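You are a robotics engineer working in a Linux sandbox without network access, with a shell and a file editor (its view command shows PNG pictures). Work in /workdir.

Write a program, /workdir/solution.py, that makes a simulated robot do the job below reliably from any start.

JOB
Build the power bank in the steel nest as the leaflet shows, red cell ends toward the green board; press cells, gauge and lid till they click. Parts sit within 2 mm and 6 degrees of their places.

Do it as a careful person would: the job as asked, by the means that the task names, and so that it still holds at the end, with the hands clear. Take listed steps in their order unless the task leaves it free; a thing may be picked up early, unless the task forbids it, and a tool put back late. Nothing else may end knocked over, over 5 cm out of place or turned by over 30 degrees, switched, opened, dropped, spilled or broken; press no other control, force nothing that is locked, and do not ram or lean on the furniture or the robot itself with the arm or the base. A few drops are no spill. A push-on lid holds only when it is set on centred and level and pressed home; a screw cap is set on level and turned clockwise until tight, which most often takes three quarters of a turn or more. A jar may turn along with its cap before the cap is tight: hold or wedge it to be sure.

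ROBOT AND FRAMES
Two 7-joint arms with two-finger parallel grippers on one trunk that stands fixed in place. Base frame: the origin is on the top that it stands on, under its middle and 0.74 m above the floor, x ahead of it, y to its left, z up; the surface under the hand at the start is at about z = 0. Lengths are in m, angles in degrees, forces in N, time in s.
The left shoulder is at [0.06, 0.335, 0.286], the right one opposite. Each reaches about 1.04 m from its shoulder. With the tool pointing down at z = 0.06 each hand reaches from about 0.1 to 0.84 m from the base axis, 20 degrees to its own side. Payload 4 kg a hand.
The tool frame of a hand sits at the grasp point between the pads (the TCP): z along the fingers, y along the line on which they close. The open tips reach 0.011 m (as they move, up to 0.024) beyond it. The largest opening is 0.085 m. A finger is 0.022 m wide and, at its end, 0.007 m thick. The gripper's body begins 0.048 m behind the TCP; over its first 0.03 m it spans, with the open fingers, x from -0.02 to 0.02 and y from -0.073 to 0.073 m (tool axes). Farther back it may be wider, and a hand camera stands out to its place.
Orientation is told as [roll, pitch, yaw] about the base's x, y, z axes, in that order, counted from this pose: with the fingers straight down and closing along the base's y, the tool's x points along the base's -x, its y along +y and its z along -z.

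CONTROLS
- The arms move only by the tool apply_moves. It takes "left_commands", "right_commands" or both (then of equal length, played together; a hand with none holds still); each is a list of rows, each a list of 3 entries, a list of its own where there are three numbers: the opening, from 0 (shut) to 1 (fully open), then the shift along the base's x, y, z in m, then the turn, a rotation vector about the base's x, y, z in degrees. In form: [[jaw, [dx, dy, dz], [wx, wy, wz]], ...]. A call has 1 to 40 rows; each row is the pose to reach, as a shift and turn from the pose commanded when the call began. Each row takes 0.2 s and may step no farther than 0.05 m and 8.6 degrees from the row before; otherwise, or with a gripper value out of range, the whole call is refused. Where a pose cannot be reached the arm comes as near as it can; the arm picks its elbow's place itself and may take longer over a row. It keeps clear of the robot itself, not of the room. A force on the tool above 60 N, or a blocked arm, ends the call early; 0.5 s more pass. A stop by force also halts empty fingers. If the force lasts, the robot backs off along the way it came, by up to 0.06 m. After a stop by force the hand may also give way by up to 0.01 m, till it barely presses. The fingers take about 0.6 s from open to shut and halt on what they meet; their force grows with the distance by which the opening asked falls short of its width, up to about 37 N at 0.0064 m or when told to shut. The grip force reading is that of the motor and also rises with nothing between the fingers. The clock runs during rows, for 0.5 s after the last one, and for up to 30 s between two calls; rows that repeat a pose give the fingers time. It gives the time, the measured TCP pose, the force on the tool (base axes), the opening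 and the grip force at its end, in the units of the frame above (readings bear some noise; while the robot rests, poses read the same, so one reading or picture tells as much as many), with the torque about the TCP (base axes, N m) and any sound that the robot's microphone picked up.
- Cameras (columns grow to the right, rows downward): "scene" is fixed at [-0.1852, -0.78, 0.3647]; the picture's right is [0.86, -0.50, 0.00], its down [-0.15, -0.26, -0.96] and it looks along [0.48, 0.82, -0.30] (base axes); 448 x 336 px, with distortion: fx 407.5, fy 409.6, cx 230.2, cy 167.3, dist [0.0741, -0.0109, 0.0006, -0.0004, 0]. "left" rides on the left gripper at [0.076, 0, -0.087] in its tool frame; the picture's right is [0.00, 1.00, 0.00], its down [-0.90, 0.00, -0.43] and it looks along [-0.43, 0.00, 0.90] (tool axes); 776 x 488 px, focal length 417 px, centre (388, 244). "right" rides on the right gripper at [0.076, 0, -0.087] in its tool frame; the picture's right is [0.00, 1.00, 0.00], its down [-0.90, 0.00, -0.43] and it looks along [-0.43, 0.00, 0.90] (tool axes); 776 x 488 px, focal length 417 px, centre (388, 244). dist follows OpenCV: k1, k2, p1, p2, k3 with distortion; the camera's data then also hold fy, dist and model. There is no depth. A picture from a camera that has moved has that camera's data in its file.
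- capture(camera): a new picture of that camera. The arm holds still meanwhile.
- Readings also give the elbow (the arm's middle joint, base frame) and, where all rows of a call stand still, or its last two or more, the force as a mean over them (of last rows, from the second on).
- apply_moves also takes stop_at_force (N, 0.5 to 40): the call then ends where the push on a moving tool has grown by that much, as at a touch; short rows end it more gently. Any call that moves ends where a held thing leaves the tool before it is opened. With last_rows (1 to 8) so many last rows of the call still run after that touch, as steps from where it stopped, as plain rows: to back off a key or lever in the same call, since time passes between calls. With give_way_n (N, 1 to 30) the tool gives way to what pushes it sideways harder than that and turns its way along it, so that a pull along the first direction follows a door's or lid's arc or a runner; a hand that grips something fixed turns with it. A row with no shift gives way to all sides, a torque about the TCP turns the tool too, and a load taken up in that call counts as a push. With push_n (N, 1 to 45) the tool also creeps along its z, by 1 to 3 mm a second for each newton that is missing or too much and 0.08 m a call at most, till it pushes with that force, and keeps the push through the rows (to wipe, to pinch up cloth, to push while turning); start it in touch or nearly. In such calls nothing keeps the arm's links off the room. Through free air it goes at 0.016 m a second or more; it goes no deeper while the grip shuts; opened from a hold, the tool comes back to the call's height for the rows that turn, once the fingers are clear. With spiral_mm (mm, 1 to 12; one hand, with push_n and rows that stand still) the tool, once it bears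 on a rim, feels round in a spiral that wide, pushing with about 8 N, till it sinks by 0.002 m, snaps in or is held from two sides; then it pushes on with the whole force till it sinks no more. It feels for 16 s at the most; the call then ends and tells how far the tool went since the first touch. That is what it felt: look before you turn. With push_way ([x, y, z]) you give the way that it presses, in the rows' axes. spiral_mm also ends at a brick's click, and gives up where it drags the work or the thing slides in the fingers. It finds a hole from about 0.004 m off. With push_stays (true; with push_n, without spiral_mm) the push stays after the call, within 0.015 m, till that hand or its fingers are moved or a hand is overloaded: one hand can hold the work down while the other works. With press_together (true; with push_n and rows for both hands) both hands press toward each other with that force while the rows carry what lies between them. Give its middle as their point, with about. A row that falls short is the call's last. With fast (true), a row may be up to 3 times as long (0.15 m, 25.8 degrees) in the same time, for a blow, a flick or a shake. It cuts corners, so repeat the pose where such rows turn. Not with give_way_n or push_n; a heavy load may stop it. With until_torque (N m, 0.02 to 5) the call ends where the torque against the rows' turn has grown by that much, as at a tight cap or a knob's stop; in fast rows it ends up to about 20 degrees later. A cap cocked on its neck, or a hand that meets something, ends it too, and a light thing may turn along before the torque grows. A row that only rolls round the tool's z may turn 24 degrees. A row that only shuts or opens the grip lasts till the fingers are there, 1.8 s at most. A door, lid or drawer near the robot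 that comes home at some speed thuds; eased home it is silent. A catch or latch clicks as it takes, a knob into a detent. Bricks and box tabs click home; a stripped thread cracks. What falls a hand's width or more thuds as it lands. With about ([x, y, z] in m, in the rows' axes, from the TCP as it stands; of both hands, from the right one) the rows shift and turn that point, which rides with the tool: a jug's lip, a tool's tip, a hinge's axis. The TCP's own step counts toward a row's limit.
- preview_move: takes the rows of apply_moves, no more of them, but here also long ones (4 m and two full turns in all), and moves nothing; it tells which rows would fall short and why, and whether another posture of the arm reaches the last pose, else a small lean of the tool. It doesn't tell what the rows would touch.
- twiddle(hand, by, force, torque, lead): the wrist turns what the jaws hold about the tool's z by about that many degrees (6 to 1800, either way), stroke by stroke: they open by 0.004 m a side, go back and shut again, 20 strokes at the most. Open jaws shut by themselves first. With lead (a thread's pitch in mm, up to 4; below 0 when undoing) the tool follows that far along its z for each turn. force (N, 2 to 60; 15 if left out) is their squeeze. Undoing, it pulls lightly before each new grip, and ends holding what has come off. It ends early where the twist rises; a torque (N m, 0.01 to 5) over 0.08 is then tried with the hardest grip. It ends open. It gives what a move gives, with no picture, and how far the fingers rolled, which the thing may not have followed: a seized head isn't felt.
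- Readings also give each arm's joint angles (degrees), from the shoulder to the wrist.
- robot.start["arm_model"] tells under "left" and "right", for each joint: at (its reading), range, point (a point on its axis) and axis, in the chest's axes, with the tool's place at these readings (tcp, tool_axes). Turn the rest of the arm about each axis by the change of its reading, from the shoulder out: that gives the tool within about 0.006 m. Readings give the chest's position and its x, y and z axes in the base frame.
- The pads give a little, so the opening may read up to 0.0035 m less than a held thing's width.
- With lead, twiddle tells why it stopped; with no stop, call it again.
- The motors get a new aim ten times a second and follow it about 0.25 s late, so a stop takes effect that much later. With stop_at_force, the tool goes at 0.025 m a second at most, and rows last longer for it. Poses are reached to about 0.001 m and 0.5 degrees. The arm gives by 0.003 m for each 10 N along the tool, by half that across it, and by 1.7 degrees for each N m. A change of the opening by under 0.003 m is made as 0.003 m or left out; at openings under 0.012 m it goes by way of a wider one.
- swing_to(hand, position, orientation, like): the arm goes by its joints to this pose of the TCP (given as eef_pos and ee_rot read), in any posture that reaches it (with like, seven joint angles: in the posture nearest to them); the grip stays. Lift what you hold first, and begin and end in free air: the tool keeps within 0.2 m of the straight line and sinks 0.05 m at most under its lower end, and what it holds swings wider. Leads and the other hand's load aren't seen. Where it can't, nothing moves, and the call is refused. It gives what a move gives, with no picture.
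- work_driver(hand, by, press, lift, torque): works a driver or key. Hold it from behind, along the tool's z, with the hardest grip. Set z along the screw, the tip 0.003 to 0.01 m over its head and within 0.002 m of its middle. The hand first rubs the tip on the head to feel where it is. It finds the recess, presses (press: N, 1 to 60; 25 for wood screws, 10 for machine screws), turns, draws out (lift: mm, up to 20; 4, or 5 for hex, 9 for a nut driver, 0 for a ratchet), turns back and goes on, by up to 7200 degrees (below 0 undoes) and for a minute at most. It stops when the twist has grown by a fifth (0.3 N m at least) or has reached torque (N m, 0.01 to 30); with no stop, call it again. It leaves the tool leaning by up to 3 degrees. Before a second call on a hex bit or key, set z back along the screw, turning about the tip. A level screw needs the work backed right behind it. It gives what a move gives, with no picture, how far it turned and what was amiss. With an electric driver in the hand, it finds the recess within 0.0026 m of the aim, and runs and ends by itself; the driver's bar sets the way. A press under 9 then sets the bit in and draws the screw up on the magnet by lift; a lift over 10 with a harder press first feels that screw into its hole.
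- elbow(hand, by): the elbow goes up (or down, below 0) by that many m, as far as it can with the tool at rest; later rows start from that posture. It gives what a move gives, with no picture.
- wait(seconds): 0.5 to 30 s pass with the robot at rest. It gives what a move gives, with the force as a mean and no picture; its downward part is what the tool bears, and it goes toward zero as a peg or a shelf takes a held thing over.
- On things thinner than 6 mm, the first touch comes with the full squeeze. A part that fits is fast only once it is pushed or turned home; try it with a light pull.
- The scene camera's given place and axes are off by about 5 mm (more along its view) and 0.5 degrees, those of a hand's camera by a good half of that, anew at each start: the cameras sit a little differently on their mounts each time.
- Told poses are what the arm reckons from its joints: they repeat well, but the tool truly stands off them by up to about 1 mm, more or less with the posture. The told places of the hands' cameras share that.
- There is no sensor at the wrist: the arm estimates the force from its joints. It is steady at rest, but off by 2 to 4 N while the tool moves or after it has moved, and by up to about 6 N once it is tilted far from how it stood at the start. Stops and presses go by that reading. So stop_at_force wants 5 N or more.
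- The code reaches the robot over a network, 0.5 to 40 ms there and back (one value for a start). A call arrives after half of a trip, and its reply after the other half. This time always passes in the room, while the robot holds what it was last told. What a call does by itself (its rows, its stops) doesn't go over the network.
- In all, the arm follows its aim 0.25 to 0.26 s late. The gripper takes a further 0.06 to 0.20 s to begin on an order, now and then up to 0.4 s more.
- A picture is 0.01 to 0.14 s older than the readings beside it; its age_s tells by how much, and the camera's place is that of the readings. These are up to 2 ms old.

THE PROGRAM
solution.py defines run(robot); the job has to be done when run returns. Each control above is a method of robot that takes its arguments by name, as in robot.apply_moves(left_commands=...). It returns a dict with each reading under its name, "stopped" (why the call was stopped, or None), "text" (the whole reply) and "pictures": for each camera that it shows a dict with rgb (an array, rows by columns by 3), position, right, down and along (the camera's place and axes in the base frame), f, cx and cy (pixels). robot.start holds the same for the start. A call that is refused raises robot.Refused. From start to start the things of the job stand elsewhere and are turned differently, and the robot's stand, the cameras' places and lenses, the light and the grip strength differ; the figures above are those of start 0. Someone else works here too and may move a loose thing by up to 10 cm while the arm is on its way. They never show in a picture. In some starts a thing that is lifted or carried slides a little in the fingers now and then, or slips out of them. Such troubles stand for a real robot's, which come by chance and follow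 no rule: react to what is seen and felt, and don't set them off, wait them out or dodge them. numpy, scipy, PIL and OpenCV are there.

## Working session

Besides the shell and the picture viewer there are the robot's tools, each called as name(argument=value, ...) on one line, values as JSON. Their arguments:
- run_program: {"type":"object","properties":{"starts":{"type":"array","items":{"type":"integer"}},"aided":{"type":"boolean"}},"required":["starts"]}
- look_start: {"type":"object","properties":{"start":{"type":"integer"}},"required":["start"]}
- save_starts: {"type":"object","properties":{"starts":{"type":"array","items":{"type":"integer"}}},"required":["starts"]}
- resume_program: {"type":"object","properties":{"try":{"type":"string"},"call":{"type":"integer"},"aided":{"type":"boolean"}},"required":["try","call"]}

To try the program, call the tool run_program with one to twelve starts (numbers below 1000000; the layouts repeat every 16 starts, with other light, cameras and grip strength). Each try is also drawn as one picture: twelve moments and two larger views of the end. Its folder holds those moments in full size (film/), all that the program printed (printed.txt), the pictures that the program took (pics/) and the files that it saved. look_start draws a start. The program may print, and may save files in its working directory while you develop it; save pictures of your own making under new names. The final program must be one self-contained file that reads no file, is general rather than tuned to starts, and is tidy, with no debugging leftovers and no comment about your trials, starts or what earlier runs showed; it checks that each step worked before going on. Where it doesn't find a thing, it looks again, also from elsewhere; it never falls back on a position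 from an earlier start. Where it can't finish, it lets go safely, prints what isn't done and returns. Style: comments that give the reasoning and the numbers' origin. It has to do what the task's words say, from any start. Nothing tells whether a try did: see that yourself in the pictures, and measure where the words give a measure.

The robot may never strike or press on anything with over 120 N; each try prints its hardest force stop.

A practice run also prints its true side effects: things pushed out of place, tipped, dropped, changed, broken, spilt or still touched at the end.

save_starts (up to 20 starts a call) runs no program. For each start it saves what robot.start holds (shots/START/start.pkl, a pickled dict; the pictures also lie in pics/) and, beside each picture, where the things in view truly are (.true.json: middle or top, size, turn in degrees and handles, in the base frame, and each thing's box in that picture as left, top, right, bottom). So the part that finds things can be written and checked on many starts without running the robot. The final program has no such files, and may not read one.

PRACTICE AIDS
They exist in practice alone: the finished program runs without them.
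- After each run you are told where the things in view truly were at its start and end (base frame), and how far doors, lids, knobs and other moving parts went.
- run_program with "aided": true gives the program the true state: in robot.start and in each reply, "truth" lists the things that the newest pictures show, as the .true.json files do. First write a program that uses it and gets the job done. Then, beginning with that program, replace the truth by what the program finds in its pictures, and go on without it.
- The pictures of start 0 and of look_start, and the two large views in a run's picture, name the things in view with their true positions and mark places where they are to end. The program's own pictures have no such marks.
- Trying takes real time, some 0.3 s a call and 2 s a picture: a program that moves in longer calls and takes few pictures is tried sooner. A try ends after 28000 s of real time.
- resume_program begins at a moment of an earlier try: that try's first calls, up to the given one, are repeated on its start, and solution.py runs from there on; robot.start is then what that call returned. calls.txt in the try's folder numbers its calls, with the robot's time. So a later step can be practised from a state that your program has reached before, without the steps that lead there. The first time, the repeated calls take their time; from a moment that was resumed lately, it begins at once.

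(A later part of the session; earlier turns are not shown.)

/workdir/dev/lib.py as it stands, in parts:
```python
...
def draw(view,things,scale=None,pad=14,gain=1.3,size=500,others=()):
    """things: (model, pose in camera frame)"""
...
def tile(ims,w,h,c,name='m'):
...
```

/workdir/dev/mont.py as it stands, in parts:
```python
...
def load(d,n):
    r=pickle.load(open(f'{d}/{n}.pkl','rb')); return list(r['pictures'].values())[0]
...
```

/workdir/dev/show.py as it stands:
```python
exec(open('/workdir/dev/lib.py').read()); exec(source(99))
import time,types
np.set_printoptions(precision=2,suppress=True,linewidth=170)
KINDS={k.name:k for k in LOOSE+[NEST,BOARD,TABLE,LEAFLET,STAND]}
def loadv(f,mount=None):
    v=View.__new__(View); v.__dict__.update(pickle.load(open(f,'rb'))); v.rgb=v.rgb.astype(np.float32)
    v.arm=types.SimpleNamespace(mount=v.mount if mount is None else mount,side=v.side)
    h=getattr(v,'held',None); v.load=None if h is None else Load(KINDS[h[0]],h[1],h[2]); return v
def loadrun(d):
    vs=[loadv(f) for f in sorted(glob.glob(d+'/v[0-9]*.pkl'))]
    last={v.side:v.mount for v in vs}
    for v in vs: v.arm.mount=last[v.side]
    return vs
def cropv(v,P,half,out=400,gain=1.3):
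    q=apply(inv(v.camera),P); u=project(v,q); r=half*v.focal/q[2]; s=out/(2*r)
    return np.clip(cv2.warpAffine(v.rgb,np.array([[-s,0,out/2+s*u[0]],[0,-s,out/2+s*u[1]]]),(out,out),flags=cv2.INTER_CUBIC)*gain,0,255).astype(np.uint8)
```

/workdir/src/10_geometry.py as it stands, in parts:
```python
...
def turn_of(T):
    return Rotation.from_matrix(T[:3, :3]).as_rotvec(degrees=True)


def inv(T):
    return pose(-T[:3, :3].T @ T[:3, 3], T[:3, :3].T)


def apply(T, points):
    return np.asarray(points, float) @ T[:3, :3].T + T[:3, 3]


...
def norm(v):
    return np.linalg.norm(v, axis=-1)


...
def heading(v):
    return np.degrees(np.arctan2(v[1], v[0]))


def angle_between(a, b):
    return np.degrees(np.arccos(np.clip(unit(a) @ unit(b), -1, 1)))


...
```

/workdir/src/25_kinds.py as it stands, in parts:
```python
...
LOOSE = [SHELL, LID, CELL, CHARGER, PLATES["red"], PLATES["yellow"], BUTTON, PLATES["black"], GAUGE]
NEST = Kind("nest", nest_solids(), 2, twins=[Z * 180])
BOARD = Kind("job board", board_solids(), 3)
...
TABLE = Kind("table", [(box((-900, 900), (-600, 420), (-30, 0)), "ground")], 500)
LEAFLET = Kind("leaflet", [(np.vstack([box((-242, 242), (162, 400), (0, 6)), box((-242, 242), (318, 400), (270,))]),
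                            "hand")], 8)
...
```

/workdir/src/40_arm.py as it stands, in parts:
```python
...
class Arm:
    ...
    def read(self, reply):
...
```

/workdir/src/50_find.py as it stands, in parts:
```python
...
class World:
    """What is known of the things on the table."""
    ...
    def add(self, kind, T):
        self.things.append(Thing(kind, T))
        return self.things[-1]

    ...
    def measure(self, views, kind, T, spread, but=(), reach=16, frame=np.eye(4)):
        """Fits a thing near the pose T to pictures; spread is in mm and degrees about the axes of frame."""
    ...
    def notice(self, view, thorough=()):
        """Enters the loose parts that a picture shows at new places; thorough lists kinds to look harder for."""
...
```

```bash
cd /workdir; cat >> dev/show.py <<'E'
NAMES={'power bank shell':'shell','black contact plate':'black plate','yellow contact plate':'yellow plate','red contact plate':'red plate','charger board':'charger board','push button':'button','round cell':'cell','charge gauge':'gauge','power bank lid':'lid','assembly nest':'nest','battery job board':'job board'}
def truth(start):
    out=[]
    for f in glob.glob(f'/workdir/shots/{start%16}/pics/*.true.json'):
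        d=json.load(open(f)); d=d if isinstance(d,list) else d.get('things',d)
        for t in d:
            n=NAMES.get(t['name']); p=1000*np.array(t.get('middle',t.get('top')))
            if n and not any(o[0]==n and norm(o[1]-p)<3 for o in out): out.append((n,p,t.get('turn_deg',t.get('turn'))))
    return out
def centre(t): return apply(t.T,(t.kind.model.low+t.kind.model.high)/2)
def world_of(d):
    s=pickle.load(open(d+'/world.pkl','rb')); w=World(); w.board=w.add(BOARD,s['board']); w.add(TABLE,s['board']); w.add(LEAFLET,s['board']); w.nest=w.add(NEST,s['nest']); return w,s['first']
E
head -c 500 shots/1/pics/000_left.true.json; cat > dev/t1.py <<'E'
exec(open('/workdir/dev/show.py').read())
for d in sys.argv[1:]:
    vs=loadrun(d); w,first=world_of(d); tr=truth(int(d.split('start')[1])); ims=[]
    for k,v in enumerate(vs[first:]):
        n=len(w.things); w.notice(v)
        for t in w.things[n:]:
            m=[(norm(centre(t)-p),centre(t)-p,a) for nm,p,a in tr if nm==t.kind.name]; m=min(m,key=lambda x:x[0]) if m else (999,0,0)
            if m[0]<12: print(k,t.kind.name,round(t.credit,2),m[1].round(1),round(heading(t.T[:3,0])),m[2],round(angle_between(t.T[:3,2],Z)))
            else: print(k,'   PHANTOM',t.kind.name,round(t.credit,2),apply(inv(w.board.T),centre(t)).round(),round(angle_between(t.T[:3,2],Z))); ims.append(draw(v,[(t.kind.model,inv(v.camera)@t.T)],pad=25))
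    print('missing',[nm for nm,p,a in tr if KINDS[nm] in LOOSE and not any(t.kind.name==nm and norm(centre(t)-p)<12 for t in w.things)])
    f=w.measure(vs[first:], BOARD, w.board.T, (1.5, 1.5, 0.7, 0.01, 0.01, 0.4), reach=8); print('board',f.T[:3,3],turn_of(f.T),f.share)
    ALL=globals().setdefault('ALL',[]); ALL+=ims
tile(ALL,220,200,7)
E
export OMP_NUM_THREADS=1; python3 dev/t1.py runs/012_*
```

```text
{"time_s": 0.0, "things": [{"name": "power bank shell", "centre": [0.411, -0.064, 0.016], "size": [0.19, 0.05, 0.016], "yaw": -90.0, "tilt": 0, "foot_top_z": [0.008, 0.024], "box": [6, 85, 237, 146]}, {"name": "black contact plate", "centre": [0.404, -0.187, 0.017], "size": [0.005, 0.045, 0.017], "yaw": -54.0, "tilt": 0, "foot_top_z": [0.008, 0.025], "box": [0, 115, 14, 131]}, {"name": "yellow contact plate", "centre": [0.347, -0.232, 0.017], "size": [0.005, 0.045, 0.017], "yaw": -156.0, "tilt":Traceback (most recent call last):
  File "/workdir/dev/t1.py", line 3, in <module>
    vs=loadrun(d); w,first=world_of(d); tr=truth(int(d.split('start')[1])); ims=[]
                                           ~~~~~^^^^^^^^^^^^^^^^^^^^^^^^^^
  File "<string>", line 23, in truth
TypeError: unsupported operand type(s) for *: 'int' and 'NoneType'
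```

```bash
cd /workdir; sed -i "s/p=1000\*np.array(t.get('middle',t.get('top')))/p=1000*np.array(t.get('centre',(0,0,0)))/; s/t.get('turn_deg',t.get('turn'))/(t.get('yaw'),t.get('tilt'))/" dev/show.py; export OMP_NUM_THREADS=1; python3 dev/t1.py runs/012_*
```

```text
0 cell 0.92 [-0.6 -0.3 -1. ] 90 (90.0, 3) 2
0 cell 0.91 [-0.3 -0.3 -1. ] 90 (90.0, 3) 1
0 cell 0.89 [ 1.6  0.6 -2.2] -103 (-105.0, 11) 2
0 cell 0.85 [ 1.2  1.4 -4.8] 102 (102.0, 17) 11
0    PHANTOM black plate 0.43 [-16.  33.  15.] 7
0    PHANTOM black plate 0.4 [-277.   49.    8.] 10
1    PHANTOM shell 0.4 [-102. -158.   11.] 8
1    PHANTOM black plate 0.45 [ -24. -147.    8.] 7
2 shell 0.76 [0.3 0.2 0.4] -90 (-90.0, 0) 0
2 charger board 0.55 [ 0.6 -0.   0.2] 0 (0.0, 0) 1
2 red plate 0.53 [-1.9  5.8  5.5] 114 (-103.0, 101) 73
2 button 0.79 [ 0.7 -0.5 -1.4] -50 (24.0, 0) 173
2 black plate 0.88 [ 1.1  0.1 -0.6] 125 (-54.0, 0) 2
2    PHANTOM black plate 0.47 [265.  47.  14.] 57
2    PHANTOM black plate 0.37 [-229. -143.   15.] 64
2    PHANTOM black plate 0.37 [ -40. -210.    8.] 7
2 gauge 0.71 [ 1.3 -0.9 -1.6] 90 (-90.0, 0) 1
2 gauge 0.38 [-3.3  9.7  5.5] 5 (-90.0, 0) 90
3 yellow plate 0.78 [ 0.3 -0.5 -1.1] 23 (-156.0, 0) 2
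3    PHANTOM yellow plate 0.69 [157.  30.  29.] 86
4    PHANTOM black plate 0.39 [97. 93. 17.] 13
missing ['lid']
board [313.4  -63.73  -0.11] [  0.02   0.01 -89.95] 0.28591810065350104
0 cell 0.91 [ 0.4 -0.9 -0.2] 45 (45.0, 3) 1
0 cell 0.87 [ 0.  -1.1 -2.9] 45 (45.0, 3) 1
0 cell 0.79 [ 1.3 -0.6 -0.3] -85 (-85.0, 11) 1
0    PHANTOM cell 0.37 [-147.  101.   43.] 96
0    PHANTOM black plate 0.46 [-198.  -14.   15.] 2
0    PHANTOM black plate 0.43 [-96.  98.  16.] 8
1 cell 0.88 [-0.8 -2.8 -5.2] -175 (-175.0, 11) 1
2    PHANTOM shell 0.46 [  59. -142.   17.] 1
2    PHANTOM black plate 0.52 [-179.  -14.   31.] 89
2    PHANTOM gauge 0.62 [240. -29.  15.] 161
3 shell 0.83 [-0.8  0.2  0.2] -135 (-135.0, 0) 0
3 yellow plate 0.75 [-0.9 -0.2 -0.6] 142 (143.0, 0) 2
3 black plate 0.67 [-0.6 -0.5  0.5] 46 (-135.0, 0) 1
4 charger board 0.52 [-0.8 -0.1  0. ] -45 (-45.0, 0) 1
4 red plate 0.86 [-1.3 -2.  -5.2] 37 (36.0, 15) 7
4 button 0.6 [-0.5 -0.5 -0.6] -65 (175.0, 0) 174
4    PHANTOM black plate 0.59 [239. 142.  16.] 4
missing ['lid']
board [317.52 157.31  -0.  ] [  -0.     -0.   -134.94] 0.23990028254339396
0 cell 0.91 [ 0.6 -0.7 -2.7] -89 (-90.0, 3) 3
0 cell 0.9 [-0.2 -1.4 -1.8] 55 (55.0, 0) 0
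0 cell 0.88 [ 1.  -1.6 -1.8] 81 (81.0, 0) 7
0    PHANTOM black plate 0.47 [-175.   -9.   17.] 4
0    PHANTOM black plate 0.39 [  3. 114.  15.] 6
0    PHANTOM gauge 0.46 [-76. 113.  14.] 94
1    PHANTOM cell 0.82 [-146. -111.   16.] 3
1    PHANTOM black plate 0.4 [-100. -147.    8.] 8
2 shell 0.82 [-0.1  0.5  0.3] -90 (-90.0, 0) 0
2    PHANTOM shell 0.45 [   0. -106.   17.] 0
2 charger board 0.54 [-0.   0.4  0.3] 0 (0.0, 0) 1
2 red plate 0.82 [ 0.6 -0.1 -1. ] 171 (170.0, 0) 3
2 gauge 0.78 [ 5.3 -6.5 -8.5] 90 (-90.0, 0) 3
2 gauge 0.64 [-2.6  3.9  3.7] -20 (-90.0, 0) 81
3 yellow plate 0.73 [ 0.1 -1.1 -1.2] 163 (-18.0, 0) 1
3 button 0.45 [-0.  -2.  -1.4] 78 (90.0, 90) 90
3 black plate 0.89 [-0.4 -0.6 -1.1] -65 (-65.0, 0) 1
3    PHANTOM black plate 0.42 [-160.    6.   14.] 10
missing ['lid']
board [312.88 -63.52  -0.08] [  0.    -0.   -90.02] 0.30779194522368053
```

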